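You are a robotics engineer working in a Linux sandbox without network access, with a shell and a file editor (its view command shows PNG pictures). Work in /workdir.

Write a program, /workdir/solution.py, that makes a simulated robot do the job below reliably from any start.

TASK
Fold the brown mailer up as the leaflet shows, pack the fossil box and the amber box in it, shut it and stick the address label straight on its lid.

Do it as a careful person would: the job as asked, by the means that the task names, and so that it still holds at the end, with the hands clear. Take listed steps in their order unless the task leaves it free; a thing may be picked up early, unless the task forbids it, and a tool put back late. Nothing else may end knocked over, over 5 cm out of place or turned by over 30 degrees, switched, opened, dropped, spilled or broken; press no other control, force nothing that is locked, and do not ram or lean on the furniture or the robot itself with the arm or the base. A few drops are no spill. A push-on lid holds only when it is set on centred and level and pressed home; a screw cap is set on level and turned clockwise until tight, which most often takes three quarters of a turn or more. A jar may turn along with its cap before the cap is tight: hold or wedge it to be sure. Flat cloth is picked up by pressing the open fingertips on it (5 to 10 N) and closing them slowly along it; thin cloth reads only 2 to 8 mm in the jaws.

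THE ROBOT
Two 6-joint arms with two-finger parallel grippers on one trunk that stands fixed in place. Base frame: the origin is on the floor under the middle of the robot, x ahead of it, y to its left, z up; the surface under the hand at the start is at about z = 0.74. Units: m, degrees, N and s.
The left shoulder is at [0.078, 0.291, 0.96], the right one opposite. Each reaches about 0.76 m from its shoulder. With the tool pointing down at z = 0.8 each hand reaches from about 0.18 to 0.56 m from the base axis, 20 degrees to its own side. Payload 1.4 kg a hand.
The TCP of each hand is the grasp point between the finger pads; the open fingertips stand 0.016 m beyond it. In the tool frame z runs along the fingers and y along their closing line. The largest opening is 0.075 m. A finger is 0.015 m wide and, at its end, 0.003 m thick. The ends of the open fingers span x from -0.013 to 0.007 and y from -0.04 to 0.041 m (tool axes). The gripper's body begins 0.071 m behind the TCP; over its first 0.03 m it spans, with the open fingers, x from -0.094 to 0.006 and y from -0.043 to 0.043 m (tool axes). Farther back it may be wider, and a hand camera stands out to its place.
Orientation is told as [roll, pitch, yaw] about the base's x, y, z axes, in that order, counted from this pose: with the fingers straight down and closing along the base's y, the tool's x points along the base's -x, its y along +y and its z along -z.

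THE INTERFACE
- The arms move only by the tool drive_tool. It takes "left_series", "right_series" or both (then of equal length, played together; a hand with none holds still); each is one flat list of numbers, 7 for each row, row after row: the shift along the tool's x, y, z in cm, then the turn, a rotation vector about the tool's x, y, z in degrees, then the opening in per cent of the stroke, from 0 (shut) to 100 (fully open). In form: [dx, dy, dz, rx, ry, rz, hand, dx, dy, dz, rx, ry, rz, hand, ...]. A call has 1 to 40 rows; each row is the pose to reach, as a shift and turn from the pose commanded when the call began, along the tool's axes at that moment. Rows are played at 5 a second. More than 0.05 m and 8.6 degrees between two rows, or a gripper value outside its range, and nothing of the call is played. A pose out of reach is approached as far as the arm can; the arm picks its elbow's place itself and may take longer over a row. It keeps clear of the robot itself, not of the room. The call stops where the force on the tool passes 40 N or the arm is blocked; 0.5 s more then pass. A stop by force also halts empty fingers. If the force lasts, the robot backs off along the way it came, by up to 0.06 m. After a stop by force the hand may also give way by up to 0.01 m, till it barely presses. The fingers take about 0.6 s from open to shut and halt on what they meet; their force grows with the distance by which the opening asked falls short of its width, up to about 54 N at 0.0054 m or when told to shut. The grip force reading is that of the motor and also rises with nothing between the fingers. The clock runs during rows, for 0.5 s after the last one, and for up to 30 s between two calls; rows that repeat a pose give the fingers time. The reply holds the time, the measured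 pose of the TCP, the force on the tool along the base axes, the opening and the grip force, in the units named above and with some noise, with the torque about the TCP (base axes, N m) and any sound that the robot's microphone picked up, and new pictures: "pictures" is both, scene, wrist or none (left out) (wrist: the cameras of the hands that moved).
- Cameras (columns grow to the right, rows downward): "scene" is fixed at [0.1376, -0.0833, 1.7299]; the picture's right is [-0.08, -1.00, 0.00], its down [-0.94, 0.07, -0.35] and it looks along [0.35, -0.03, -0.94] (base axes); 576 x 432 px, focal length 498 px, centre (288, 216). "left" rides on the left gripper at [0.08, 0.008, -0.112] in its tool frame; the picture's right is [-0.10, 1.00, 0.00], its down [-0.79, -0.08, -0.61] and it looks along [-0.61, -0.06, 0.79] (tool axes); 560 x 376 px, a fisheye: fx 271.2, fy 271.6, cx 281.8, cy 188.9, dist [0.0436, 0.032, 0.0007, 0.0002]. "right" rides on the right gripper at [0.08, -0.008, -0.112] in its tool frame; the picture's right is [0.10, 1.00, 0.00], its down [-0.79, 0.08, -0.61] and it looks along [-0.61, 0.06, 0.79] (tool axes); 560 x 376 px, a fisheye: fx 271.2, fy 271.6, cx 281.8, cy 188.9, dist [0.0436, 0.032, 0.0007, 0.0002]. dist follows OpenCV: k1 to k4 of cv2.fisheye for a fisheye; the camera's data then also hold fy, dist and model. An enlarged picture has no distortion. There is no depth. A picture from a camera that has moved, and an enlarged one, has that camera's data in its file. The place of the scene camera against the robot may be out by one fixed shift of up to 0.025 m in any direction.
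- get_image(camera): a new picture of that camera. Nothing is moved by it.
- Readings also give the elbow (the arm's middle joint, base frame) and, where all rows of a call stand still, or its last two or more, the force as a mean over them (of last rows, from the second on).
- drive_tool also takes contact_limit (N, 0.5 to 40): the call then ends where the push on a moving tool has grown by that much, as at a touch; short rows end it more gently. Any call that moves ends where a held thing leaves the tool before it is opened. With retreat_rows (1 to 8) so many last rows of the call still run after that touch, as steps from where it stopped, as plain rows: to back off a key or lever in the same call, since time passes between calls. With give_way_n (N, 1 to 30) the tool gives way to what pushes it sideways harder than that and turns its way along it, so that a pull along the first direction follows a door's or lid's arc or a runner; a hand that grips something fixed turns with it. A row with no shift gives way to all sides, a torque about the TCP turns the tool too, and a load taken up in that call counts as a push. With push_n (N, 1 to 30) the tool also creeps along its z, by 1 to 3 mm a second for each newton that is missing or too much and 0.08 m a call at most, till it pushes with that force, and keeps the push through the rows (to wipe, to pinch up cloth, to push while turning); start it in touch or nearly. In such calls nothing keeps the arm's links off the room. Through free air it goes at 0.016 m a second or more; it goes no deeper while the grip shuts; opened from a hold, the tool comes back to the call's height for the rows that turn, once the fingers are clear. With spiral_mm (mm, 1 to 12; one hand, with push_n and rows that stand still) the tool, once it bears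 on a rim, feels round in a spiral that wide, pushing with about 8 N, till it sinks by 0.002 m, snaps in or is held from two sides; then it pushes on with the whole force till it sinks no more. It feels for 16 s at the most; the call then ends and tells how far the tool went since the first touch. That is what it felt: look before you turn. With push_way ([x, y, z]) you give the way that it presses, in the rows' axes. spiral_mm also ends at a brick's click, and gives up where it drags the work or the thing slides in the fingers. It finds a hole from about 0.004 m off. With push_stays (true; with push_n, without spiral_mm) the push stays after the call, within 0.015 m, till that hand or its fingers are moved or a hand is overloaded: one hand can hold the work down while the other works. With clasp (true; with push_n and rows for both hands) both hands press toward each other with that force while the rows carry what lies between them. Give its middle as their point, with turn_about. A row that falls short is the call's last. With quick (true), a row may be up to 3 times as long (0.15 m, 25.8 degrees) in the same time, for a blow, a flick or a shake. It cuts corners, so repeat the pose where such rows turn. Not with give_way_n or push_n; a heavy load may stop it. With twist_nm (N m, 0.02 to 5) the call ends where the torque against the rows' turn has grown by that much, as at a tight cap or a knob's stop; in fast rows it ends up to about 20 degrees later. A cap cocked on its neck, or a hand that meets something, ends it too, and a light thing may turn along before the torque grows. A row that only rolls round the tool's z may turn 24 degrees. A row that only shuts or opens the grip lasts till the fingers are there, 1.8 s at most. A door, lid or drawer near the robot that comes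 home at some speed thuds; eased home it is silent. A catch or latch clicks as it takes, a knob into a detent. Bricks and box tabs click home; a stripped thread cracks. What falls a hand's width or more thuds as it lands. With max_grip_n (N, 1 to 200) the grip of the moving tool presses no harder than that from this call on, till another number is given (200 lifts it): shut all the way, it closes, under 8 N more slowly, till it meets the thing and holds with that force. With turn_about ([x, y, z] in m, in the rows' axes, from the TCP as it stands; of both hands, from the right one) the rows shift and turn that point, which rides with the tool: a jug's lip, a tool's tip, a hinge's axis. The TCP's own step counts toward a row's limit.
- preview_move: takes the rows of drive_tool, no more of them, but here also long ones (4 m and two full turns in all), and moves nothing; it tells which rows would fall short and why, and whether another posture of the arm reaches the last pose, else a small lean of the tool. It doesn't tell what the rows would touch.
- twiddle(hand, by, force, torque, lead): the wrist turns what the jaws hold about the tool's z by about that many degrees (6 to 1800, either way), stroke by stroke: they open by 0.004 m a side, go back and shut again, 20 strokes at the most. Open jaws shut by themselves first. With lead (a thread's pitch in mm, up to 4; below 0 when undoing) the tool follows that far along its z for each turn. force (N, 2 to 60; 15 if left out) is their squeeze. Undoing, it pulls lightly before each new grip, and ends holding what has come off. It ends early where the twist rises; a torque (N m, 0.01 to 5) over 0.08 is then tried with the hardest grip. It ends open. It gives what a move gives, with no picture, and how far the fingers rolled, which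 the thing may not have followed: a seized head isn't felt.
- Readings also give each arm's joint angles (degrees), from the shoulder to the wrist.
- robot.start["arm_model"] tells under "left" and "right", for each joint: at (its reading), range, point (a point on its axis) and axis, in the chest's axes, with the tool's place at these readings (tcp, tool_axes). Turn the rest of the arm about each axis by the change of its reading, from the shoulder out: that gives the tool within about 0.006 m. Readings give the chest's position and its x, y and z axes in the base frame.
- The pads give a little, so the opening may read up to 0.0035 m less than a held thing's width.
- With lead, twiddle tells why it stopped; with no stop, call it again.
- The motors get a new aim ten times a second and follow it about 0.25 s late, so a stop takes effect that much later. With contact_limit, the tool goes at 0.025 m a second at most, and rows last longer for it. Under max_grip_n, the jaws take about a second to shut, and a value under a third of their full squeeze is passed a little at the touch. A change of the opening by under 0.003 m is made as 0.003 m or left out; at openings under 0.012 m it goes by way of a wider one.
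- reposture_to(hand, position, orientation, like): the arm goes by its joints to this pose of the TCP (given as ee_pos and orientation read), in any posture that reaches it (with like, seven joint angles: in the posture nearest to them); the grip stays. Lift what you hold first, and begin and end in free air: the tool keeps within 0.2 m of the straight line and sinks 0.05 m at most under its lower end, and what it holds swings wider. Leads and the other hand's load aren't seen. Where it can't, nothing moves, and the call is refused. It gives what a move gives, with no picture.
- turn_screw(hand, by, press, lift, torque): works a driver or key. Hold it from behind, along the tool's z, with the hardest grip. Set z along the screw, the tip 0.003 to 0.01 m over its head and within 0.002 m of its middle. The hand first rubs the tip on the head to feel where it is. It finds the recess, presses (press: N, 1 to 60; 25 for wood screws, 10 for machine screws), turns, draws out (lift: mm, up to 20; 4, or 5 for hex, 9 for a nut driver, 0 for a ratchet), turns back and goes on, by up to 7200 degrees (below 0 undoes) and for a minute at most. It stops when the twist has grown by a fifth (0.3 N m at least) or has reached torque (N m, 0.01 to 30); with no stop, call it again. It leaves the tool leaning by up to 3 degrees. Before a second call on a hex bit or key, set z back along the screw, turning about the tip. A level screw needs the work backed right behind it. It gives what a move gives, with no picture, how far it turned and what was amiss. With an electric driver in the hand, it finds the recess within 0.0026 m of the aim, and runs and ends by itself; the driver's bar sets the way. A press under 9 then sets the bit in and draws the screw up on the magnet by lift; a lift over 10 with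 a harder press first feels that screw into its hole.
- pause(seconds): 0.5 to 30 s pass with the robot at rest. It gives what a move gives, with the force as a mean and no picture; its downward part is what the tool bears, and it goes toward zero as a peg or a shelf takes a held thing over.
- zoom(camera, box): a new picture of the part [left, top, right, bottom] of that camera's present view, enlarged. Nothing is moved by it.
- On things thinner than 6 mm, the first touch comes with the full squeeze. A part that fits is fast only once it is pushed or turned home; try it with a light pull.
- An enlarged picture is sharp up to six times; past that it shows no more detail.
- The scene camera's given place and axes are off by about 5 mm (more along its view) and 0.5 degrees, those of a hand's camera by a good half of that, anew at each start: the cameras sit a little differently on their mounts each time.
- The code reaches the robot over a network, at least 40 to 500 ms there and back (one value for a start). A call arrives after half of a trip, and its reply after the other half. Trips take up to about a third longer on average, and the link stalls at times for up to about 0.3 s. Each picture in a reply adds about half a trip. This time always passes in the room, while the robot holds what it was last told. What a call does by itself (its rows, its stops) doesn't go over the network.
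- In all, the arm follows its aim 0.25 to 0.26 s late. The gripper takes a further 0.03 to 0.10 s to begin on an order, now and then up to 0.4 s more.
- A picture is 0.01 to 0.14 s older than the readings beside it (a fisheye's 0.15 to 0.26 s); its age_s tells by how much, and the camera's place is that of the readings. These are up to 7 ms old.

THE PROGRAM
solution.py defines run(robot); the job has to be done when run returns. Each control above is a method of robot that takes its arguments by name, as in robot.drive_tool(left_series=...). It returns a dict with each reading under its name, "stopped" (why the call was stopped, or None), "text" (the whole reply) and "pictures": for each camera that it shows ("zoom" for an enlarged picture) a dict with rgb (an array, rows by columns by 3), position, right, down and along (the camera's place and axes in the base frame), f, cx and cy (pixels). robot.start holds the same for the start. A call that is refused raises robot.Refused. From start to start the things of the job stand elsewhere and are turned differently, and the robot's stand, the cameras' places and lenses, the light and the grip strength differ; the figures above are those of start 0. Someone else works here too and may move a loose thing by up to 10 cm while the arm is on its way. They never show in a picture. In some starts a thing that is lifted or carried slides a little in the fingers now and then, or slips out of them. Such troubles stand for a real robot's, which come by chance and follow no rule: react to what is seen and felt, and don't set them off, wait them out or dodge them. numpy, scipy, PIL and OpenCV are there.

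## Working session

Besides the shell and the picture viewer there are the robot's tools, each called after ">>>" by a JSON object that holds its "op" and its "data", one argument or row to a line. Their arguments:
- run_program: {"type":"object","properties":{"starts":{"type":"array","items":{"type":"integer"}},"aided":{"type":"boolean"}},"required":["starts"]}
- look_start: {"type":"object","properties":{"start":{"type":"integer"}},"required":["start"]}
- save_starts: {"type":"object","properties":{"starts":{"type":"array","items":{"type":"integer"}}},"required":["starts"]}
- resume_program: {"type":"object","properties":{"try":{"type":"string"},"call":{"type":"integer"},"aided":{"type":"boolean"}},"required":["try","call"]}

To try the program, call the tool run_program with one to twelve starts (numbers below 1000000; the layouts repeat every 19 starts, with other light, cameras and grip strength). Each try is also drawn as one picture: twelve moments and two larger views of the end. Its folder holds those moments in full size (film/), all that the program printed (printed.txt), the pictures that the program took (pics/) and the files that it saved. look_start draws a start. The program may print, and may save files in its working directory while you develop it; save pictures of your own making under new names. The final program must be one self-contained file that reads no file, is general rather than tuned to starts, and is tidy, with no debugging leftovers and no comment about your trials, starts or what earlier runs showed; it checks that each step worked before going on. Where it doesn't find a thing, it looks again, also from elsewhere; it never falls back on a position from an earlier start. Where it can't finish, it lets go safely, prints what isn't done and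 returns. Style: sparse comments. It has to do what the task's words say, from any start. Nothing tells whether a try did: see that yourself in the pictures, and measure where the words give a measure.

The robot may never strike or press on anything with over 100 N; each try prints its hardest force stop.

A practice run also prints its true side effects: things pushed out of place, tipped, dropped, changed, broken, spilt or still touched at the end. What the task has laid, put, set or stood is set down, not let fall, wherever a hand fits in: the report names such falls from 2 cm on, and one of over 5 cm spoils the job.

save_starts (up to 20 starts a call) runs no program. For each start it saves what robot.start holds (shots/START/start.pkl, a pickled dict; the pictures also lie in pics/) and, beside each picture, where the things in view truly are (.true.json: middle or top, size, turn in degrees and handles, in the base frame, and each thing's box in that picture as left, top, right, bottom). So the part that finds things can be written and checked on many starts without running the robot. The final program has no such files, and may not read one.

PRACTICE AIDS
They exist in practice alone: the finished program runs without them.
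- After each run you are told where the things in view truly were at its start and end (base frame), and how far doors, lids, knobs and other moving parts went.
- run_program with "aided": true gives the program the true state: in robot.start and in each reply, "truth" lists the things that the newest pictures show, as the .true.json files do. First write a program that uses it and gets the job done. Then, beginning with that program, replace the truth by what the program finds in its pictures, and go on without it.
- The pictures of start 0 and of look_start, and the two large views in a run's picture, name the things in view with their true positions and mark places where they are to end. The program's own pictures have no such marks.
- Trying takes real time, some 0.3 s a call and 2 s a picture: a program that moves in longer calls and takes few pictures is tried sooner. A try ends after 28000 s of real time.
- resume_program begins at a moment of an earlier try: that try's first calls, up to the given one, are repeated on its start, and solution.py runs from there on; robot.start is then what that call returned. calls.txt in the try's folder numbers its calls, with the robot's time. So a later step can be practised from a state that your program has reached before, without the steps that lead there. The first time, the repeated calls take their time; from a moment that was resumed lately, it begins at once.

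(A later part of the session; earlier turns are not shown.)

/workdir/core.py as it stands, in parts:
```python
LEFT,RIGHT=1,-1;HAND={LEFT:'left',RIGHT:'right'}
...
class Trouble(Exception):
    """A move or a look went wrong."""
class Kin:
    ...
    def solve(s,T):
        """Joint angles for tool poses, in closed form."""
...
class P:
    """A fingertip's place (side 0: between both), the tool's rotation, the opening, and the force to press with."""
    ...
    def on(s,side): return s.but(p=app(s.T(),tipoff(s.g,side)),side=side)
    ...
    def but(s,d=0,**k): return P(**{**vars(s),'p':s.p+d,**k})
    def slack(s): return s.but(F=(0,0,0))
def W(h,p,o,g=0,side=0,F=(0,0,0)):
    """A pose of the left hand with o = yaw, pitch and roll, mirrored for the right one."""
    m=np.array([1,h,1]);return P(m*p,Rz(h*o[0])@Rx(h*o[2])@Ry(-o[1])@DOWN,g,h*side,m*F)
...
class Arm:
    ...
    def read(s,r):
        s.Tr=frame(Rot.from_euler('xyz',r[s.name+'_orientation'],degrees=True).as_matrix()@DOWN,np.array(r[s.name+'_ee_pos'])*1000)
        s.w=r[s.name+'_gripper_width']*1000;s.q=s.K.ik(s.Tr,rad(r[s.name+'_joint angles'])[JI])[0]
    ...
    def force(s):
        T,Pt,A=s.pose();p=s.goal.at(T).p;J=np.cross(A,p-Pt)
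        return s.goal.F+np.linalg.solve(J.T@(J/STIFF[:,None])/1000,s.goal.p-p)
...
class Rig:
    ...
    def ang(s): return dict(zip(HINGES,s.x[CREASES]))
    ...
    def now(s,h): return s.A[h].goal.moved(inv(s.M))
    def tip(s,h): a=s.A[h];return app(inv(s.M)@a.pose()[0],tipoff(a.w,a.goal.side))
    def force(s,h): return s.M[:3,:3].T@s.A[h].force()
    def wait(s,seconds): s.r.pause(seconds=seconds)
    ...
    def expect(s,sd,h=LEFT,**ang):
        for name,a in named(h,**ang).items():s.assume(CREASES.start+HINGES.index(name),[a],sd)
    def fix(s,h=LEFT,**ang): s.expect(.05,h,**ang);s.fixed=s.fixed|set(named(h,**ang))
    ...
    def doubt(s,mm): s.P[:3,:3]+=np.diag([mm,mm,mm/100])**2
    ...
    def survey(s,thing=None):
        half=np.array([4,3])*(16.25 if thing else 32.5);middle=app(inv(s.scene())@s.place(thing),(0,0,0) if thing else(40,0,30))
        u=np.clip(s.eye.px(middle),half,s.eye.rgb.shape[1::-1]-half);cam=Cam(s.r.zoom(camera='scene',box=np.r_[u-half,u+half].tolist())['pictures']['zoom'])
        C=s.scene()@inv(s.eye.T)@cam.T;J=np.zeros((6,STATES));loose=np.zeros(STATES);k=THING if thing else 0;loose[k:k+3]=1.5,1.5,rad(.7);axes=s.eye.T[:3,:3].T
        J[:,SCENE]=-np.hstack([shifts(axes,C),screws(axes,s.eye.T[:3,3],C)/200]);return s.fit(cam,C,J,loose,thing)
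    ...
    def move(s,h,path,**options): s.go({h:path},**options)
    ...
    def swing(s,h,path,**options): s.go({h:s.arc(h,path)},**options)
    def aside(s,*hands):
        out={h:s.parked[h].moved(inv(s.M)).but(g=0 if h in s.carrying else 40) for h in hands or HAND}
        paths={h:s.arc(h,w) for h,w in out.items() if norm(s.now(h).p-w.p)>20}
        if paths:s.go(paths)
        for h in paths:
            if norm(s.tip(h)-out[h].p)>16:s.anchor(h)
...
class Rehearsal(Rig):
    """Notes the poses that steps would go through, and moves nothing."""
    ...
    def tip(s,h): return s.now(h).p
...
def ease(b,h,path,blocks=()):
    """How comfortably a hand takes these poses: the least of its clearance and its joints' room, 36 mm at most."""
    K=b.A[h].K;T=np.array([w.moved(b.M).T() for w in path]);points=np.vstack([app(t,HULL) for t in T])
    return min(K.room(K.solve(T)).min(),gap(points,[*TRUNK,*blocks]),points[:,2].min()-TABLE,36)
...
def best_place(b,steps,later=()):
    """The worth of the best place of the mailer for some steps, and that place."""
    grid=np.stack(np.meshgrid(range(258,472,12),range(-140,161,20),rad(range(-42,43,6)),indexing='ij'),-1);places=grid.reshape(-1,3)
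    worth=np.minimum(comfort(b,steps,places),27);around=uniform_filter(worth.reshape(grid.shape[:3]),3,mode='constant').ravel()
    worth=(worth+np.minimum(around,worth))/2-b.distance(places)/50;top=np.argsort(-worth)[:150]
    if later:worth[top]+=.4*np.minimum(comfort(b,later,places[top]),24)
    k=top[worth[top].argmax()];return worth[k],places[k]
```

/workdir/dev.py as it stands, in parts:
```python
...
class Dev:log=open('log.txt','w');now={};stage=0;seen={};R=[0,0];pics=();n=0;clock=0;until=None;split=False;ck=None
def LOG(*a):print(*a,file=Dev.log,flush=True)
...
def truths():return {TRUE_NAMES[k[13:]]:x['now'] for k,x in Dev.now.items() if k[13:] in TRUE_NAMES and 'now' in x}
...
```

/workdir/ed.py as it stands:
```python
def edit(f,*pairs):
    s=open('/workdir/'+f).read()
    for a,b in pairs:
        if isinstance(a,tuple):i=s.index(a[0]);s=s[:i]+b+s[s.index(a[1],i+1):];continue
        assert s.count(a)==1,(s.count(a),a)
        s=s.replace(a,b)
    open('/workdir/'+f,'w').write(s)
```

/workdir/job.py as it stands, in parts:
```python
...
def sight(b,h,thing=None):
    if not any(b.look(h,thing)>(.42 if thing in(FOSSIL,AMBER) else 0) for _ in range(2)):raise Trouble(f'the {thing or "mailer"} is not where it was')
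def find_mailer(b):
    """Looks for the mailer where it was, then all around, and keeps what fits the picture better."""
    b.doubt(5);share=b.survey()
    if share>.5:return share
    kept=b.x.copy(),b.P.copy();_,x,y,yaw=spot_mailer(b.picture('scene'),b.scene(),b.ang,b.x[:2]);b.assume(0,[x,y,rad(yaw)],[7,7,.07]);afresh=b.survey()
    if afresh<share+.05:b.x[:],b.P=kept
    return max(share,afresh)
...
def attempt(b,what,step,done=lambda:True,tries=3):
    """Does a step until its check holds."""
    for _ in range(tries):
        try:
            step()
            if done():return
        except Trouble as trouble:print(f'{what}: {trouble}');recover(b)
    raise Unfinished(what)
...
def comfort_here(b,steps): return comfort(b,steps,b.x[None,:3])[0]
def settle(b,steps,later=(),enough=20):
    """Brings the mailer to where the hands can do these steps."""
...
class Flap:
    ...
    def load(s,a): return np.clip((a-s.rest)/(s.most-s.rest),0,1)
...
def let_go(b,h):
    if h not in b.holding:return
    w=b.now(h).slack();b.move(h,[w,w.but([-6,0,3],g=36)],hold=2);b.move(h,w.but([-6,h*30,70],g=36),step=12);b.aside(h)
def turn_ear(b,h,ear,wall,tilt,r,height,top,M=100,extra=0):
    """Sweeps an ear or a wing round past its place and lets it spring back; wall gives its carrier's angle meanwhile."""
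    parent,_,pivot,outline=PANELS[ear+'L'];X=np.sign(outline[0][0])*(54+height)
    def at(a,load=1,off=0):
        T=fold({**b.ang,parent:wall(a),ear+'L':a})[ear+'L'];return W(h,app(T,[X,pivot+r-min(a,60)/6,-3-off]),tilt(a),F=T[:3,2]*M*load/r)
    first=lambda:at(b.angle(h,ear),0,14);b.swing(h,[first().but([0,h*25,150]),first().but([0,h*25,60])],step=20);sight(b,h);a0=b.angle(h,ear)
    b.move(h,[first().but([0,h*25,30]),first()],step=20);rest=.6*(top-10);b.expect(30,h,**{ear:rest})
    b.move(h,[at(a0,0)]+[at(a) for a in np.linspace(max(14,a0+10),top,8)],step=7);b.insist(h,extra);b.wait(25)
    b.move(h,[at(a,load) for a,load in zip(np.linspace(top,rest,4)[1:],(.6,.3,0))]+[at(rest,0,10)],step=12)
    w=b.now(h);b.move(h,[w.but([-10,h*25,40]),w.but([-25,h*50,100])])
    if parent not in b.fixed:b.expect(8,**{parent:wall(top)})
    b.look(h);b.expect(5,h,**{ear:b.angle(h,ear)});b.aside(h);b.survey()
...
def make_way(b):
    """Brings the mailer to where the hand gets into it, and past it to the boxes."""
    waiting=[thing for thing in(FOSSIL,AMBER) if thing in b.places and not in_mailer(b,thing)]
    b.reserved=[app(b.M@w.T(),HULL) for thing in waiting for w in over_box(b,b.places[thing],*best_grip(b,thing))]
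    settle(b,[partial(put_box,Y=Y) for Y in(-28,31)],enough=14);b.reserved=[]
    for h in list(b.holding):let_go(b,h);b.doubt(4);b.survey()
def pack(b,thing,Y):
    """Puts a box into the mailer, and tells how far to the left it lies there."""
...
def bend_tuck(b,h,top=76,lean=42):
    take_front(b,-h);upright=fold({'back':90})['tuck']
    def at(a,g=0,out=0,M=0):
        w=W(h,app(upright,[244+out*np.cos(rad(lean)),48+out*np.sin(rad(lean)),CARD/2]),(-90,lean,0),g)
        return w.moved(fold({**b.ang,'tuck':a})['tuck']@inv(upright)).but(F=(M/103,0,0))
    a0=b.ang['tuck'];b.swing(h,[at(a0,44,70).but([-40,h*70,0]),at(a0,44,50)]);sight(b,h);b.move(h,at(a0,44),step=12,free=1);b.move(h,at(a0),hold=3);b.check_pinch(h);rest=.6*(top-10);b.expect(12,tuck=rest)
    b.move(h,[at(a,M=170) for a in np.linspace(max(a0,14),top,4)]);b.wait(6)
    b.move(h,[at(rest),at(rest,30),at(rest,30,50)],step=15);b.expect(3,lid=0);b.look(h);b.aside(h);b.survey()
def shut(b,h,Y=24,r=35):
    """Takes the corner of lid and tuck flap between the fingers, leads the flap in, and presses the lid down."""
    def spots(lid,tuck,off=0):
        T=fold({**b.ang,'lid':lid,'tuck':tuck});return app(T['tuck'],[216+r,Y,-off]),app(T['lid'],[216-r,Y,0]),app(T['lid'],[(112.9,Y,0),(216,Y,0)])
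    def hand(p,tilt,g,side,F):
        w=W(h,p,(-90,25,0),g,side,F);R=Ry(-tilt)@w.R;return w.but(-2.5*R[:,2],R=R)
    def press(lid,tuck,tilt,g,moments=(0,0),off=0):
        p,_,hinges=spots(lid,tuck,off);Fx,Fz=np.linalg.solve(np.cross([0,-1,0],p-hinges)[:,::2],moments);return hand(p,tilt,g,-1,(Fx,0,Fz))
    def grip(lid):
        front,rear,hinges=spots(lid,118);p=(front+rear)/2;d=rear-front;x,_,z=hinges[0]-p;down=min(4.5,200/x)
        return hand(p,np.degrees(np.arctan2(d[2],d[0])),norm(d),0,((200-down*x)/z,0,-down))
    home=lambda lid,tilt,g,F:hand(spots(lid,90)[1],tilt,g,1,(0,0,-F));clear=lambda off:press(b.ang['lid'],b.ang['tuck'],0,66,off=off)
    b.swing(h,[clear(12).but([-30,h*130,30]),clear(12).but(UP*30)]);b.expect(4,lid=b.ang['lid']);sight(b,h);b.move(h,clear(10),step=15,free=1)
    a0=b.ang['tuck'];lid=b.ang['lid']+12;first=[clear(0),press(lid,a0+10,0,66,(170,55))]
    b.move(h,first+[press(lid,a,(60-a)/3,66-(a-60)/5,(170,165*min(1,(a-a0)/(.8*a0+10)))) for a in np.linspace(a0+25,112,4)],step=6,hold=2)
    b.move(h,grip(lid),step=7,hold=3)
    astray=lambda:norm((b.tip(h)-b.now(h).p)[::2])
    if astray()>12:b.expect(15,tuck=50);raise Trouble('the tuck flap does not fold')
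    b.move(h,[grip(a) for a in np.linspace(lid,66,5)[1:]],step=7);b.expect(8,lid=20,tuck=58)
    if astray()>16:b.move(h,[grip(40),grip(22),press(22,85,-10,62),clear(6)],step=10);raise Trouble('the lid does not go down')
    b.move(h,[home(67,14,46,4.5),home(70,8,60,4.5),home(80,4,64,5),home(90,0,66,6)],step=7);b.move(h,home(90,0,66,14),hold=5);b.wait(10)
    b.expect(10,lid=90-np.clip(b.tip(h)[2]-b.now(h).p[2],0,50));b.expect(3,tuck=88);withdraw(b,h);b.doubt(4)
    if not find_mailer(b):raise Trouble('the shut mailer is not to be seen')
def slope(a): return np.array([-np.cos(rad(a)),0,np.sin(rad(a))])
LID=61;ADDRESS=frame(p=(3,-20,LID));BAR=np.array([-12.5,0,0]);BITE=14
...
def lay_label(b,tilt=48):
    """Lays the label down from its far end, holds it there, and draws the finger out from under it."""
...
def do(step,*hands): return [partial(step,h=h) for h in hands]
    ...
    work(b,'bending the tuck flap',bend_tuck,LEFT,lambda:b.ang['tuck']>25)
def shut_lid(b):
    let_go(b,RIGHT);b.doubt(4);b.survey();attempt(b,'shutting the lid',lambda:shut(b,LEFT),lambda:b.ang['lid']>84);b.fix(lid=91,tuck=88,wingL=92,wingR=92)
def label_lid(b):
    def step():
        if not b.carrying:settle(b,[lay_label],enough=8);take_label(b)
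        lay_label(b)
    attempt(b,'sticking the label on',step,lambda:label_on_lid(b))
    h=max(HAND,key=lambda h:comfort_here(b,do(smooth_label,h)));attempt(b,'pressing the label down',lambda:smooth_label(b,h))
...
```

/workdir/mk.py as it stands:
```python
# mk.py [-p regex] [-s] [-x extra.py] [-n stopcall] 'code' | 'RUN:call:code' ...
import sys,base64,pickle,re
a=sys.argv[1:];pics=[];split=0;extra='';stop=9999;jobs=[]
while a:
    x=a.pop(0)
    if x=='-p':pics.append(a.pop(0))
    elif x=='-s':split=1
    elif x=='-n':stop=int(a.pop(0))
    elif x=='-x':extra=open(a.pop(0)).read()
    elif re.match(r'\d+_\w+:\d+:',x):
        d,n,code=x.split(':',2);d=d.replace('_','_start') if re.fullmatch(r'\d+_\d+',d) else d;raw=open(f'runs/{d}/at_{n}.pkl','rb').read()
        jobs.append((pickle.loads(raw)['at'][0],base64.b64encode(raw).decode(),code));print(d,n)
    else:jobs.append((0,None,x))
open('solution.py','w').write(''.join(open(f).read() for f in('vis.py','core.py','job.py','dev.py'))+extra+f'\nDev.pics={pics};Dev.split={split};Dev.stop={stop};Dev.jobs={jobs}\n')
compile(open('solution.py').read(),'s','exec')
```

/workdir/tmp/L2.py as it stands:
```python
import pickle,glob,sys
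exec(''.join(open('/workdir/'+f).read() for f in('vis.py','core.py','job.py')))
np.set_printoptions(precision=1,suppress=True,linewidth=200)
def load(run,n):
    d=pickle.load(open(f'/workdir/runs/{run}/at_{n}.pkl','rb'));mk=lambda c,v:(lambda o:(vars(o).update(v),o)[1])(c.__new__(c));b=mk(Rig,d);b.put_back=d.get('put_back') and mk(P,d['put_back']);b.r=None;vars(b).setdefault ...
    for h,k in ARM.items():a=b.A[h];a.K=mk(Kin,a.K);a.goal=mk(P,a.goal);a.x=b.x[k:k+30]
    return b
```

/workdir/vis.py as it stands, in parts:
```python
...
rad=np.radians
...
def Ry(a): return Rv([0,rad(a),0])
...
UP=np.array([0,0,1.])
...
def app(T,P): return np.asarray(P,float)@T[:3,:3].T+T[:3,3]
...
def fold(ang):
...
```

```bash
cd /workdir; python3 - <<'E'
from ed import edit
edit('job.py',
(("def shut(b,h,Y=24,r=35):","def slope(a)"),'''def on_corner(h,p,tilt,g,side,F=(0,0,0)):
    w=W(h,p,(-90,25,0),g,side,F);R=Ry(-tilt)@w.R;return w.but(-2.5*R[:,2],R=R)
def corner(b,lid,tuck,off=0,Y=24,r=35):
    """A point on the tuck flap and one on the lid, on either side of their crease, and the two hinges."""
    T=fold({**b.ang,'lid':lid,'tuck':tuck});return app(T['tuck'],[216+r,Y,-off]),app(T['lid'],[216-r,Y,0]),app(T['lid'],[(112.9,Y,0),(216,Y,0)])
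def lead_in(b,h):
    """Takes the corner of lid and tuck flap between the fingers, and leads the flap in behind the front wall."""
    def press(lid,tuck,tilt,g,moments=(0,0),off=0):
        p,_,hinges=corner(b,lid,tuck,off);Fx,Fz=np.linalg.solve(np.cross([0,-1,0],p-hinges)[:,::2],moments);return on_corner(h,p,tilt,g,-1,(Fx,0,Fz))
    def grip(lid):
        front,rear,hinges=corner(b,lid,118);p=(front+rear)/2;d=rear-front;x,_,z=hinges[0]-p;down=min(4.5,200/x)
        return on_corner(h,p,np.degrees(np.arctan2(d[2],d[0])),norm(d),0,((200-down*x)/z,0,-down))
    clear=lambda off:press(b.ang['lid'],b.ang['tuck'],0,66,off=off);astray=lambda:norm((b.tip(h)-b.now(h).p)[::2])
    b.swing(h,[clear(12).but([-30,h*130,30]),clear(12).but(UP*30)]);b.expect(4,lid=b.ang['lid']);sight(b,h);b.move(h,clear(10),step=15,free=1)
    a0=b.ang['tuck'];lid=b.ang['lid']+12;first=[clear(0),press(lid,a0+10,0,66,(170,55))]
    b.move(h,first+[press(lid,a,(60-a)/3,66-(a-60)/5,(170,165*min(1,(a-a0)/(.8*a0+10)))) for a in np.linspace(a0+25,112,4)],step=6,hold=2)
    b.move(h,grip(lid),step=7,hold=3);b.expect(15,tuck=58)
    if astray()>14:raise Trouble('the tuck flap does not fold')
    b.move(h,[grip(a) for a in np.linspace(lid,66,5)[1:]],step=7);b.expect(10,lid=18)
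    if astray()>16:b.move(h,[grip(40),grip(22)],step=10);raise Trouble('the lid does not go down')
def shut(b,h):
    """Leads the tuck flap in, unless it is in already, and presses the lid down."""
    home=lambda lid,tilt,g,F:on_corner(h,corner(b,lid,90)[1],tilt,g,1,(0,0,-F))
    try:
        if b.ang['lid']<55:lead_in(b,h)
        else:b.swing(h,home(55,14,46,0))
        b.move(h,[home(67,14,46,4.5),home(70,8,60,4.5),home(80,4,64,5),home(90,0,66,6)],step=7)
        if b.tip(h)[2]-b.now(h).p[2]>20:raise Trouble('the lid does not go down')
        b.move(h,home(90,0,66,14),hold=5);b.wait(10);b.expect(10,lid=90-np.clip(b.tip(h)[2]-b.now(h).p[2],0,50));b.expect(3,tuck=88)
    finally:
        w=b.now(h).slack().but(g=66);b.move(h,[w.but(UP*5),w.but(UP*max(205-w.p[2],5))],step=20);b.aside(h)
def lid_is_shut(b):
    """Tells whether the scene camera's picture fits a shut lid, and no better an open one."""
    share=find_mailer(b);kept=b.x.copy(),b.P.copy()
    if share<.42:
        b.expect(12,lid=18,tuck=58)
        if find_mailer(b)>share+.08:return False
        b.x[:],b.P=kept
    return share>0 and b.ang['lid']>84
'''),
("lambda:shut(b,LEFT),lambda:b.ang['lid']>84)","lambda:shut(b,LEFT),lambda:lid_is_shut(b),4)"),
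)
E
cat > tmp/reh.py <<'E'
exec(open('tmp/L2.py').read())
b=load('094_start229',457);t=Rehearsal(b);bend_tuck(t,1);shut(t,1);print(len(t.poses[1]));print(comfort_here(b,do(bend_tuck,LEFT)+do(shut,LEFT)), best_place(b,do(bend_tuck,LEFT)+do(shut,LEFT)+[lambda b:(b.holding.clear(),lay_label(b))]))
for w in t.poses[1][-22:]:print(w.p.round(),round(w.g),w.F.round(1),round(ease(b,1,[w])))
E
python3 tmp/reh.py
```

```text
32
36.0 (np.float64(26.794660118590198), array([402. ,  20. ,   0.5]))
[ 16.  81. 214.] 30 [0. 0. 0.] 36
[ 14. 155. 231.] 66 [-0.  0. -0.] 36
[ 44.  25. 231.] 66 [-0.  0. -0.] 36
[ 42.  25. 200.] 66 [-0.  0. -0.] 36
[ 34.  25. 194.] 66 [-0.  0. -0.] 36
[  4.  25. 182.] 66 [-0.9  0.  -1.3] 36
[  0.  25. 173.] 65 [-0.1  0.  -2.8] 36
[ -1.  25. 164.] 62 [ 0.8  0.  -4.4] 36
[  1.  25. 154.] 59 [ 0.9  0.  -4.5] 36
[  5.  25. 145.] 56 [ 0.9  0.  -4.7] 36
[ 25.  25. 136.] 38 [-0.8  0.  -4.5] 36
[  8.  25. 127.] 38 [-0.   0.  -4.2] 36
[ -6.  25. 114.] 38 [-0.   0.  -3.3] 36
[-17.  25.  99.] 38 [-0.   0.  -2.8] 36
[-24.  25.  81.] 38 [-0.   0.  -2.6] 36
[-8. 25. 91.] 46 [ 0.   0.  -4.5] 36
[-9. 25. 88.] 60 [ 0.   0.  -4.5] 36
[-12.  25.  76.] 64 [ 0.  0. -5.] 36
[-14.  25.  65.] 66 [ 0.  0. -6.] 36
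[-14.  25.  65.] 66 [  0.   0. -14.] 36
[-14.  25.  70.] 66 [0. 0. 0.] 36
[-14.  25. 205.] 66 [0. 0. 0.] 36
```

```bash
cd /workdir; python3 mk.py -p 'lead_in' -s '094_229:467:rest(b,8,9)'
```

```text
094_start229 467
```

>>> {"op": "resume_program", "data": {
  "try": "094_start229",
  "call": 467,
  "aided": true
}}

```text
start 229: the program ran to its end; ended at 1452 s after 25 calls; force stops 0; side effects: none; picture: runs/095_start229/film.png
truly, at the start (base frame, m): brown mailer middle [0.402, 0.004, 0.741], turned -125.0 degrees; fossil box middle [0.434, 0.348, 0.753], turned 109.0 degrees; brown mailer inside top [0.405, 0.002, 0.743], turned -125.0 degrees; amber box middle [0.525, 0.379, 0.753], turned 109.0 degrees; address label middle [0.468, -0.306, 0.815], turned -56.0 degrees; brown mailer right front ear middle [0.274, -0.035, 0.741], turned to -0.0 degrees (shut 90.0, open 0.0); brown mailer right outer wall middle [0.336, -0.09, 0.741], turned to -0.0 degrees (shut 90.0, open 0.0); brown mailer right wall top middle [0.317, -0.117, 0.741], turned to 0.0 degrees (shut 90.0, open 0.0); brown mailer left front ear middle [0.396, 0.139, 0.741], turned to -0.0 degrees (shut 90.0, open 0.0); brown mailer right inner wall middle [0.298, -0.143, 0.741], turned to 0.0 degrees (shut 90.0, open 0.0); brown mailer front wall middle [0.334, 0.052, 0.741], turned to 0.0 degrees (shut 90.0, open 0.0); brown mailer left outer wall middle [0.469, 0.099, 0.741], turned to -0.0 degrees (shut 90.0, open 0.0); brown mailer left wall top middle [0.487, 0.126, 0.741], turned to 0.0 degrees (shut 90.0, open 0.0); brown mailer right back ear middle [0.408, -0.13, 0.741], turned to 0.0 degrees (shut 90.0, open 0.0); brown mailer left inner wall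 middle [0.506, 0.152, 0.741], turned to 0.0 degrees (shut 90.0, open 0.0); brown mailer back wall middle [0.47, -0.044, 0.741], turned to -0.0 degrees (shut 90.0, open 0.0)
truly, at the end (base frame, m): brown mailer middle [0.4, 0.008, 0.741], turned -57.0 degrees; fossil box middle [0.423, -0.012, 0.751], turned -149.0 degrees; address label middle [0.468, -0.306, 0.815], turned -56.0 degrees; swap tray middle [0.481, 0.368, 0.746], turned 107.0 degrees
truly, parts that move: brown mailer right front ear turns from 90 (shut) to 0 (open) degrees: -0 at the start, -1.4 to 150.5 on the way, 89.5 at the end; brown mailer right outer wall turns from 90 (shut) to 0 (open) degrees: -0 at the start, -0 to 90.5 on the way, 89.6 at the end; brown mailer right wall top turns from 90 (shut) to 0 (open) degrees: 0 at the start, 0 to 99.2 on the way, 80.5 at the end; brown mailer left front ear turns from 90 (shut) to 0 (open) degrees: -0 at the start, -0 to 145.4 on the way, 89.5 at the end; brown mailer right inner wall turns from 90 (shut) to 0 (open) degrees: 0 at the start, -3.4 to 112.2 on the way, 98.7 at the end; brown mailer front wall turns from 90 (shut) to 0 (open) degrees: 0 at the start, 0 to 95.3 on the way, 89.3 at the end; brown mailer left outer wall turns from 90 (shut) to 0 (open) degrees: -0 at the start, -0 to 90.4 on the way, 89.6 at the end; brown mailer left wall top turns from 90 (shut) to 0 (open) degrees: 0 at the start, -0.2 to 99.1 on the way, 80.4 at the end
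```

```bash
cd /workdir; cut -c1-200 runs/095_start229/log.txt | sed 's/  */ /g;s/\. / /g'; ls runs/095_start229/pics
```

```text
* STAGE 8 call 467 t 1378.6 shut_lid
 468 let_go<shut_lid r [-59 -47 39.] err [ 0.2 0 -2.6] F [-0.3 -0.3 1.3] w 35.5
 469 let_go<shut_lid r [-59 -77 106.] err [-1.2 0.9 -0.6] F [ 0.1 -0.2 0.3] w 35.5
 L 471 scene 183/0.48 [395 13 32.] err [-11.4 2.2 0.5] tuck=40 wingL=91 wingR=98
 472 lead_in<shut l [ 44 25 231.] err [ 0.6 -0.8 -1.7] F [-0.1 0.3 0.7] w 66.0 tuck=42 wingL=92 wingR=91
 L 473 left 104/0.58 [394 14 31.] err [-11.9 2.6 0.5] tip [ 0.9 -0.4 -0.8] tuck=40(42) wingL=91(92) wingR=98(91)
 474 lead_in<shut l [ 44 25 200.] err [-0.5 -1.4 0.1] F [0.1 0.3 0.1] w 66.0 tuck=42 wingL=92 wingR=91
 475 lead_in<shut l [ 36 25 194.] err [0.7 0.3 1.3] F [-0.1 -0.3 -0.5] w 66.0 tuck=42 wingL=92 wingR=91
 476 lead_in<shut l [ 6 25 182.] err [-0.9 0.6 0.5] F [-0.8 -0.2 -1.5] w 66.0 tuck=49 lid=11 wingL=92 wingR=91
 477 lead_in<shut l [ 2 25 174.] err [-1.1 1 0.6] F [-0.1 -0.3 -3.1] w 66.0 tuck=63 lid=12 wingL=92 wingR=91
 478 lead_in<shut l [ 1 25 164.] err [-0.5 1.5 -0.2] F [ 0.6 -0.3 -4.5] w 63.2 tuck=81 lid=12 wingL=92 wingR=91
 479 lead_in<shut l [ 2 25 155.] err [-0.7 1.2 -0.2] F [ 0.7 -0.2 -4.5] w 60.4 tuck=100 lid=12 wingL=92 wingR=91
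 480 lead_in<shut l [ 6 25 146.] err [ 1.9 1.6 -3.1] F [ 0.7 -0.1 -3.9] w 54.7 tuck=123 lid=7 wingL=92 wingR=91
 481 lead_in<shut l [ 26 25 136.] err [ 0.2 2.2 -6.2] F [-0.7 0.4 -2.4] w 37.1 tuck=133 lid=5 wingL=92 wingR=91
 482 lead_in<shut l [ 9 25 127.] err [ 4.7 3.2 -2.5] F [-0.9 -0.3 -3.6] w 37.1 tuck=136 lid=12 wingL=92 wingR=91
 483 lead_in<shut l [ -6 25 115.] err [7.8 3.1 2.2] F [-1.2 -0.9 -4.3] w 37.1 tuck=138 lid=22 wingL=92 wingR=91
 484 lead_in<shut l [-17 25 99.] err [5.7 2.6 1.3] F [-1 -0.4 -3.1] w 37.2 tuck=138 lid=40 wingL=92 wingR=91
 485 lead_in<shut l [-24 25 81.] err [3.8 2.6 2.4] F [-0.3 -0.8 -3.6] w 37.2 tuck=138 lid=57 wingL=92 wingR=91
 486 shut<loud l [-14 25 65.] err [ 7.6 1.5 -0.5] F [-1.5 0.1 -5.1] w 67.2
 487 shut<loud l [-14 25 65.] err [ 6.7 1 -0.7] F [ -1.3 0.3 -13 ] w 67.2
 489 shut<loud l [-14 25 205.] err [6.4 1.1 1.5] F [-1 -0.3 -0.3] w 67.2
 L 491 scene 256/0.54 [391 9 33.] err [-9.2 1.1 -0 ] lid=95 tuck=86 wingL=91 wingR=98
* 491 shutting the lid ok [391 9 33.] lid=95 tuck=86 wingL=91 wingR=98
* ALL DONE 491 1450.0
* truth 
523_zoom.json
523_zoom.png
527_zoom.json
527_zoom.png
528_left.json
528_left.png
528_scene.json
528_scene.png
529_left.json
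529_left.png
530_left.json
530_left.png
530_scene.json
530_scene.png
531_left.json
531_left.png
531_scene.json
531_scene.png
532_left.json
532_left.png
532_scene.json
532_scene.png
533_left.json
533_left.png
533_scene.json
533_scene.png
534_left.json
534_left.png
534_scene.json
534_scene.png
535_left.json
535_left.png
535_scene.json
535_scene.png
536_left.json
536_left.png
536_scene.json
536_scene.png
537_left.json
537_left.png
537_scene.json
537_scene.png
538_left.json
538_left.png
538_scene.json
538_scene.png
539_left.json
539_left.png
539_scene.json
539_scene.png
540_left.json
540_left.png
540_scene.json
540_scene.png
541_left.json
541_left.png
541_scene.json
541_scene.png
547_zoom.json
547_zoom.png
548_scene.json
548_scene.png
```

```bash
cd /workdir; python3 - <<'E'
from ed import edit
edit('job.py',
("def lead_in(b,h):","def lead_in(b,h,last=68):"),
("np.linspace(lid,66,5)[1:]],step=7);b.expect(10,lid=18)\n    if astray()>16:b.move(h,[grip(40),grip(22)],step=10);raise Trouble('the lid does not go down')\n",
 "np.linspace(lid,last,5)[1:]],step=7);b.expect(10,lid=18)\n    if astray()>20:b.move(h,[grip(40),grip(22)],step=10);raise Trouble('the lid does not go down')\n    if b.tip(h)[2]>b.now(h).p[2]:b.move(h,grip(last).but(F=b.force(h)*[1,0,1]),hold=2)\n"),
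("[home(67,14,46,4.5),home(70,8,60,4.5),home(80,4,64,5)","[home(70,16,44,5),home(73,9,58,5),home(81,4,64,5)"),
)
E
cat > tmp/inj4.py <<'E'
_lead,_shut=lead_in,shut
def lead_in(b,h):
    if b.r.__class__ is Counted and not isinstance(b,Rehearsal) and not getattr(Dev,'led',0):
        Dev.led=1;LOG('* INJECT early release');_lead(b,h,46);b.move(h,on_corner(h,corner(b,50,90)[1],8,62,1,(0,0,-3.5)));b.move(h,on_corner(h,corner(b,50,90)[1],8,62,1,(0,0,-3.5)),pictures='both');LOG('*',truths());return
    _lead(b,h)
E
python3 mk.py -x tmp/inj4.py '094_229:467:rest(b,8,9)'
```

```text
094_start229 467
```

>>> {"op": "resume_program", "data": {
  "try": "094_start229",
  "call": 467,
  "aided": true
}}

```text
start 229: the program ran to its end; ended at 1517 s after 52 calls; force stops 0; side effects: none; picture: runs/096_start229/film.png
truly, at the start (base frame, m): brown mailer middle [0.402, 0.004, 0.741], turned -125.0 degrees; fossil box middle [0.434, 0.348, 0.753], turned 109.0 degrees; brown mailer inside top [0.405, 0.002, 0.743], turned -125.0 degrees; amber box middle [0.525, 0.379, 0.753], turned 109.0 degrees; address label middle [0.468, -0.306, 0.815], turned -56.0 degrees; brown mailer right front ear middle [0.274, -0.035, 0.741], turned to -0.0 degrees (shut 90.0, open 0.0); brown mailer right outer wall middle [0.336, -0.09, 0.741], turned to -0.0 degrees (shut 90.0, open 0.0); brown mailer right wall top middle [0.317, -0.117, 0.741], turned to 0.0 degrees (shut 90.0, open 0.0); brown mailer left front ear middle [0.396, 0.139, 0.741], turned to -0.0 degrees (shut 90.0, open 0.0); brown mailer right inner wall middle [0.298, -0.143, 0.741], turned to 0.0 degrees (shut 90.0, open 0.0); brown mailer front wall middle [0.334, 0.052, 0.741], turned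 to 0.0 degrees (shut 90.0, open 0.0); brown mailer left outer wall middle [0.469, 0.099, 0.741], turned to -0.0 degrees (shut 90.0, open 0.0); brown mailer left wall top middle [0.487, 0.126, 0.741], turned to 0.0 degrees (shut 90.0, open 0.0); brown mailer right back ear middle [0.408, -0.13, 0.741], turned to 0.0 degrees (shut 90.0, open 0.0); brown mailer left inner wall middle [0.506, 0.152, 0.741], turned to 0.0 degrees (shut 90.0, open 0.0); brown mailer back wall middle [0.47, -0.044, 0.741], turned to -0.0 degrees (shut 90.0, open 0.0)
truly, at the end (base frame, m): brown mailer middle [0.27, -0.04, 0.741], turned -74.0 degrees; fossil box middle [0.296, -0.068, 0.751], turned -163.0 degrees; amber box middle [0.274, -0.006, 0.751], turned -160.0 degrees; address label middle [0.468, -0.306, 0.815], turned -56.0 degrees; swap tray middle [0.481, 0.368, 0.746], turned 107.0 degrees
truly, parts that move: brown mailer right front ear turns from 90 (shut) to 0 (open) degrees: -0 at the start, -0 to -0 on the way, -0 at the end; brown mailer right outer wall turns from 90 (shut) to 0 (open) degrees: -0 at the start, -0 to 89.6 on the way, 89.6 at the end; brown mailer right wall top turns from 90 (shut) to 0 (open) degrees: 0 at the start, 0 to 80.6 on the way, 80.6 at the end; brown mailer left front ear turns from 90 (shut) to 0 (open) degrees: -0 at the start, -0 to -0 on the way, -0 at the end; brown mailer right inner wall turns from 90 (shut) to 0 (open) degrees: 0 at the start, 0 to 98.7 on the way, 98.6 at the end; brown mailer front wall turns from 90 (shut) to 0 (open) degrees: 0 at the start, 0 to 90 on the way, 90 at the end; brown mailer left outer wall turns from 90 (shut) to 0 (open) degrees: -0 at the start, -0 to 89.6 on the way, 89.6 at the end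; brown mailer left wall top turns from 90 (shut) to 0 (open) degrees: 0 at the start, 0 to 80.4 on the way, 80.4 at the end
shutting the lid: the lid does not go down
shutting the lid: the tuck flap does not fold
shutting the lid: the tuck flap does not fold
shutting the lid: the tuck flap does not fold
```

```bash
cd /workdir; cut -c1-200 runs/096_start229/log.txt | sed 's/  */ /g;s/\. / /g'
```

```text
* STAGE 8 call 467 t 1378.6 shut_lid
 468 let_go<shut_lid r [-59 -47 39.] err [ 0.2 0 -2.6] F [-0.3 -0.3 1.3] w 35.5
 469 let_go<shut_lid r [-59 -77 106.] err [-1.2 0.9 -0.6] F [ 0.1 -0.2 0.3] w 35.5
 L 471 scene 207/0.54 [395 12 32.] err [-10.9 1.3 0.6] tuck=40 wingL=90 wingR=98
* INJECT early release
 472 lead_in<lead_in l [ 44 25 231.] err [ 0.8 -0.9 -1.4] F [-0.1 0.3 0.6] w 66.0
 L 473 left 109/0.61 [395 13 32.] err [-11.1 1.7 0.5] tip [ 0.9 -0.4 -0.8] tuck=40(42) wingL=90(92) wingR=98(91)
 474 lead_in<lead_in l [ 44 25 200.] err [-0.4 -1.7 0.8] F [ 0.1 0.3 -0.1] w 66.0
 475 lead_in<lead_in l [ 6 25 146.] err [ 0 1.1 -2.4] F [ 1 0.1 -4 ] w 54.6
 476 lead_in<lead_in l [ 26 25 136.] err [ 0.7 1.5 -4.2] F [-0.9 0.2 -3.1] w 38.9
 477 lead_in<lead_in l [-12 25 106.] err [ 3.4 5 -1.9] F [-0.7 -0.5 -2.6] w 38.9
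 478 lead_in<shut l [ 3 25 108.] err [ 1.6 8.6 -8 ] F [-1.3 0.1 -0.7] w 60.7
 479 lead_in<shut l [ 3 25 108.] err [ 1.4 8.5 -8 ] F [-1.3 0.1 -0.7] w 60.5
* {'wingL': 92.4, 'lid': 6.7, 'tuck': 85.7, 'topL': 80.4, 'innerL': 98.8, 'back': 91.3, 'earBL': 89.5, 'outerL': 89.6, 'wingR': 91.0, 'front': 90.0, 'topR': 80.5}
 480 shut<loud l [-14 25 65.] err [20.7 5.6 30.5] F [ 0.5 -7.3 -21.1] w 64.6
 481 shut<loud l [-14 25 205.] err [4.1 0.1 1.3] F [-0.8 -0.1 -0.1] w 64.4
* TROUBLE 482 shutting the lid : the lid does not go down ['<lambda>']
 L 483 scene 152/0.39 [351 -17 35.] err [-8 3.1 0.7] lid=4 tuck=55 wingL=90 wingR=98
 L 485 scene 165/0.42 [348 -19 35.] err [-10.8 1.1 0.7] lid=3 tuck=56 wingL=90 wingR=98
 486 lead_in<lead_in l [ 25 25 225.] err [ 0.1 -0.3 -2.5] F [0.1 0.4 1 ] w 66.0
 L 487 left 91/0.54 [350 -18 35.] err [-9 1.7 0.7] tip [3.6 0.2 1.4] lid=4(2) tuck=56(75) wingL=90(92) wingR=98(91)
 488 lead_in<lead_in l [ 25 25 193.] err [-0.2 2.3 -3.1] F [0 0 0.9] w 66.0
 489 lead_in<lead_in l [ -1 25 142.] err [ 8.3 6.3 -13.9] F [ 0.4 0.4 -0.4] w 54.4
 490 lead_in<lead_in l [ 20 25 134.] err [ -0.7 12.6 -17.7] F [-0.1 0.5 1.9] w 39.3
 491 shut<loud l [ 20 25 205.] err [-0.9 -1.5 1 ] F [ 0.2 0.2 -0.1] w 66.1
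* TROUBLE 492 shutting the lid : the tuck flap does not fold ['<lambda>', 'shut', 'lead_in']
 L 493 scene 172/0.43 [335 -24 23.] err [-7.1 1.3 0.5] tuck=5 wingL=90 wingR=98
 L 495 scene 159/0.40 [331 -23 23.] err [-11.3 2.4 0.3] tuck=5 wingL=90 wingR=98
 496 lead_in<lead_in l [ 62 25 232.] err [ 0.5 -1.6 -2.7] F [0 0.6 1.1] w 65.6
 L 497 left 46/0.30 [334 -24 23.] err [-7.6 1.4 0.4] tip [ 2.4 -0.4 1.9] tuck=5(76) wingL=90(92) wingR=98(91)
 498 lead_in<lead_in l [ 65 25 201.] err [ 2.3 -0.7 -0.7] F [-0.3 0.2 0.3] w 65.6
 499 lead_in<lead_in l [ 5 25 145.] err [ 4.7 6.9 -13.7] F [ 0.6 0.1 -0.4] w 54.9
 500 lead_in<lead_in l [ 25 25 136.] err [ -0.8 10.1 -14.5] F [-0.5 -0.1 0.4] w 37.6
 501 shut<loud l [ 25 25 205.] err [ 0.6 -1.3 3.2] F [-0.2 -0.1 -1 ] w 66.5
* TROUBLE 502 shutting the lid : the tuck flap does not fold ['<lambda>', 'shut', 'lead_in']
 L 503 scene 156/0.40 [292 -35 24.] err [-9.6 2.1 0.2] tuck=63 wingL=91 wingR=98
 L 505 scene 179/0.45 [290 -36 25.] err [-12 1.5 0.6] tuck=70 wingL=91 wingR=98
 506 lead_in<lead_in l [ 32 25 224.] err [ 0.6 -2.6 -0.2] F [-0.1 0.6 0.5] w 66.5
 L 507 left 104/0.60 [291 -36 24.] err [-10.6 1.5 0.3] tip [ 1.8 0.2 -0.1] tuck=65(69) wingL=91(92) wingR=98(91)
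 508 lead_in<lead_in l [ 28 25 191.] err [-0.4 1.4 -0.2] F [-0 -0.3 -0.1] w 66.5
 509 lead_in<lead_in l [ 4 25 145.] err [ 0.9 5.1 -9.3] F [ 0.7 0.4 -0.4] w 55.4
 TEXT ['stopped in row 4 (left hand): the held thing left the tool; the commanded pose is now the measured one']
 513 lead_in<lead_in l [ 24 25 136.] err [ -3.4 13.8 -16.8] F [0.2 0.2 1.8] w 37.7
 514 shut<loud l [ 24 25 205.] err [ 0.2 -1.7 -0.2] F [0.1 0.4 0.3] w 66.0
* TROUBLE 515 shutting the lid : the tuck flap does not fold ['<lambda>', 'shut', 'lead_in']
 L 516 scene 155/0.39 [262 -41 16.] err [-8 -0.7 0.4] tuck=65 wingL=91 wingR=98
 L 518 scene 168/0.40 [258 -38 16.] err [-11.8 1.6 0.5] tuck=66 wingL=91 wingR=98
* END 518 Unfinished('shutting the lid') [('rest', 1109), ('shut_lid', 1021), ('attempt', 1101), ('attempt', 637)]
* truth 
```

```bash
cd /workdir; python3 - <<'E'
from ed import edit
edit('job.py',
(("def lead_in(b,h,last=68):","def shut(b,h):"),'''def lead_in(b,h,last=68):
    """Takes the corner of lid and tuck flap between the fingers, and leads the flap in behind the front wall."""
    def press(lid,tuck,tilt,g=None,off=0):
        p,rear,hinges=corner(b,lid,tuck,off);moments=np.array([min(14*(lid-lid0),200),165*min(1,(tuck-tuck0)/(.8*tuck0+10))])
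        Fx,Fz=np.linalg.solve(np.cross([0,-1,0],p-hinges)[:,::2],moments)
        return on_corner(h,p,tilt,g or(rear-p)@slope(180-lid)/np.cos(rad(lid-tilt))+3,-1,(Fx,0,Fz))
    def grip(lid):
        front,rear,hinges=corner(b,lid,118);p=(front+rear)/2;d=rear-front;x,_,z=hinges[0]-p;down=min(5,215/x)
        return on_corner(h,p,np.degrees(np.arctan2(d[2],d[0])),norm(d),0,((200-down*x)/z,0,-down))
    astray=lambda:norm((b.tip(h)-b.now(h).p)[::2]);lid0,tuck0=b.ang['lid'],b.ang['tuck'];above=press(lid0,tuck0,0,66,12)
    b.swing(h,[above.but([-30,h*130,30]),above.but(UP*30)]);b.expect(4,lid=lid0);sight(b,h);lid0,tuck0=b.ang['lid'],b.ang['tuck']
    b.move(h,press(lid0,tuck0,0,66,10),step=15,free=1);start=max(lid0,6)+20
    folding=np.linspace((lid0+11,max(tuck0+16,78)),(start-6,112),4)
    b.move(h,[press(lid0,tuck0,-4,66),press(lid0+6,tuck0+8,-8,66)]+[press(lid,tuck,-15) for lid,tuck in folding]+[grip(start)],step=6,hold=2);b.expect(6,tuck=72)
    if astray()>15:raise Trouble('the tuck flap does not fold')
    b.move(h,[grip(a) for a in np.linspace(start,last,4)[1:]],step=7);b.expect(10,lid=15)
    if astray()>20:b.move(h,[grip(40),grip(22)],step=10);raise Trouble('the lid does not go down')
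    if b.tip(h)[2]>b.now(h).p[2]:b.move(h,grip(last).but(F=b.force(h)*[1,0,1]),hold=2)
'''),
("b.expect(12,lid=18,tuck=58)","b.expect(10,lid=15,tuck=72)"),
(("def shut_lid(b):","def label_lid"),'''def shut_lid(b):
    def step():
        if b.ang['lid']<25:settle(b,do(shut,LEFT),enough=5)
        free_hands(b);shut(b,LEFT)
    attempt(b,'shutting the lid',step,lambda:lid_is_shut(b),4);b.fix(lid=91,tuck=88,wingL=92,wingR=92)
'''),
("    for h in list(b.holding):let_go(b,h);b.doubt(4);b.survey()\n","    free_hands(b)\n"),
("def turn_ear(","def free_hands(b):\n    for h in list(b.holding):let_go(b,h);b.doubt(4);b.survey()\ndef turn_ear("),
)
E
cat > tmp/reh.py <<'E'
exec(open('tmp/L2.py').read())
for lid,tuck in((0,41),(5,75)):
    b=load('094_start229',471);b.expect(1,lid=lid,tuck=tuck);t=Rehearsal(b);shut(t,1);print(comfort_here(b,do(shut,LEFT)))
    for w in t.poses[1][2:14]:print(w.on(-1).p.round(),w.on(1).p.round(),round(w.g),w.F.round(1),round(ease(b,1,[w])))
E
python3 tmp/reh.py
```

```text
36.0
[ 41.  25. 200.] [107.  25. 200.] 66 [-0.  0. -0.] 36
[ 34.  25. 193.] [100.  25. 189.] 66 [-0.  0. -0.] 36
[ 17.  25. 187.] [ 83.  25. 177.] 66 [-0.4  0.  -0.7] 36
[  1.  25. 166.] [ 42.  25. 155.] 42 [ 0.6  0.  -4. ] 36
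[ -3.  25. 156.] [ 39.  25. 145.] 44 [ 0.8  0.  -4.5] 36
[ -6.  25. 147.] [ 38.  25. 135.] 45 [ 1.   0.  -4.5] 36
[ -6.  25. 138.] [ 37.  25. 126.] 45 [ 1.3  0.  -4.7] 36
[-12.  25. 128.] [ 27.  25. 125.] 38 [ 0.2  0.  -4.4] 36
[-26.  25. 110.] [ 12.  25. 116.] 38 [ 0.3  0.  -3.4] 36
[-36.  25.  89.] [ -0.  25. 104.] 38 [ 0.5  0.  -3. ] 36
[-40.  25.  67.] [-9. 25. 89.] 38 [ 1.   0.  -2.7] 36
[-52.  25.  76.] [-9. 25. 88.] 44 [ 0.  0. -5.] 36
36.0
[ 14.  25. 183.] [ 80.  25. 183.] 66 [-0.  0. -0.] 36
[ 12.  25. 173.] [ 78.  25. 168.] 66 [-0.  0. -0.] 36
[  1.  25. 163.] [ 66.  25. 154.] 66 [-0.5  0.  -0.5] 36
[ -6.  25. 153.] [ 37.  25. 142.] 45 [-0.8  0.  -1.3] 36
[ -7.  25. 148.] [ 37.  25. 136.] 46 [-0.6  0.  -1.9] 36
[ -7.  25. 142.] [ 37.  25. 131.] 45 [-0.4  0.  -2.5] 36
[ -6.  25. 138.] [ 37.  25. 126.] 45 [-0.1  0.  -3.1] 36
[-12.  25. 128.] [ 27.  25. 125.] 38 [ 0.2  0.  -4.4] 36
[-26.  25. 110.] [ 12.  25. 116.] 38 [ 0.3  0.  -3.4] 36
[-36.  25.  89.] [ -0.  25. 104.] 38 [ 0.5  0.  -3. ] 36
[-40.  25.  67.] [-9. 25. 89.] 38 [ 1.   0.  -2.7] 36
[-52.  25.  76.] [-9. 25. 88.] 44 [ 0.  0. -5.] 36
```

```bash
cd /workdir; python3 mk.py -p 'lead_in|^shut' '094_229:467:rest(b,8,9)'
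```

```text
094_start229 467
```

>>> {"op": "resume_program", "data": {
  "try": "094_start229",
  "call": 467,
  "aided": true
}}

```text
start 229: the program ran to its end; ended at 1570 s after 57 calls; force stops 0; side effects: none; picture: runs/097_start229/film.png
truly, at the start (base frame, m): brown mailer middle [0.402, 0.004, 0.741], turned -125.0 degrees; fossil box middle [0.434, 0.348, 0.753], turned 109.0 degrees; brown mailer inside top [0.405, 0.002, 0.743], turned -125.0 degrees; amber box middle [0.525, 0.379, 0.753], turned 109.0 degrees; address label middle [0.468, -0.306, 0.815], turned -56.0 degrees; brown mailer right front ear middle [0.274, -0.035, 0.741], turned to -0.0 degrees (shut 90.0, open 0.0); brown mailer right outer wall middle [0.336, -0.09, 0.741], turned to -0.0 degrees (shut 90.0, open 0.0); brown mailer right wall top middle [0.317, -0.117, 0.741], turned to 0.0 degrees (shut 90.0, open 0.0); brown mailer left front ear middle [0.396, 0.139, 0.741], turned to -0.0 degrees (shut 90.0, open 0.0); brown mailer right inner wall middle [0.298, -0.143, 0.741], turned to 0.0 degrees (shut 90.0, open 0.0); brown mailer front wall middle [0.334, 0.052, 0.741], turned to 0.0 degrees (shut 90.0, open 0.0); brown mailer left outer wall middle [0.469, 0.099, 0.741], turned to -0.0 degrees (shut 90.0, open 0.0); brown mailer left wall top middle [0.487, 0.126, 0.741], turned to 0.0 degrees (shut 90.0, open 0.0); brown mailer right back ear middle [0.408, -0.13, 0.741], turned to 0.0 degrees (shut 90.0, open 0.0); brown mailer left inner wall middle [0.506, 0.152, 0.741], turned to 0.0 degrees (shut 90.0, open 0.0); brown mailer back wall middle [0.47, -0.044, 0.741], turned to -0.0 degrees (shut 90.0, open 0.0)
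truly, at the end (base frame, m): brown mailer middle [0.438, 0.026, 0.741], turned -66.0 degrees; amber box middle [0.43, 0.058, 0.751], turned -156.0 degrees; address label middle [0.468, -0.306, 0.815], turned -56.0 degrees; swap tray middle [0.481, 0.368, 0.746], turned 107.0 degrees
truly, parts that move: brown mailer right front ear turns from 90 (shut) to 0 (open) degrees: -0 at the start, -0 to 89.5 on the way, 89.5 at the end; brown mailer right outer wall turns from 90 (shut) to 0 (open) degrees: -0 at the start, -0 to 89.6 on the way, 89.6 at the end; brown mailer right wall top turns from 90 (shut) to 0 (open) degrees: 0 at the start, 0 to 80.6 on the way, 80.6 at the end; brown mailer left front ear turns from 90 (shut) to 0 (open) degrees: -0 at the start, -0 to 89.5 on the way, 89.5 at the end; brown mailer right inner wall turns from 90 (shut) to 0 (open) degrees: 0 at the start, 0 to 98.7 on the way, 98.6 at the end; brown mailer front wall turns from 90 (shut) to 0 (open) degrees: 0 at the start, 0 to 91.3 on the way, 90.9 at the end; brown mailer left outer wall turns from 90 (shut) to 0 (open) degrees: -0 at the start, -0 to 89.6 on the way, 89.6 at the end; brown mailer left wall top turns from 90 (shut) to 0 (open) degrees: 0 at the start, 0 to 80.4 on the way, 80.4 at the end
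```

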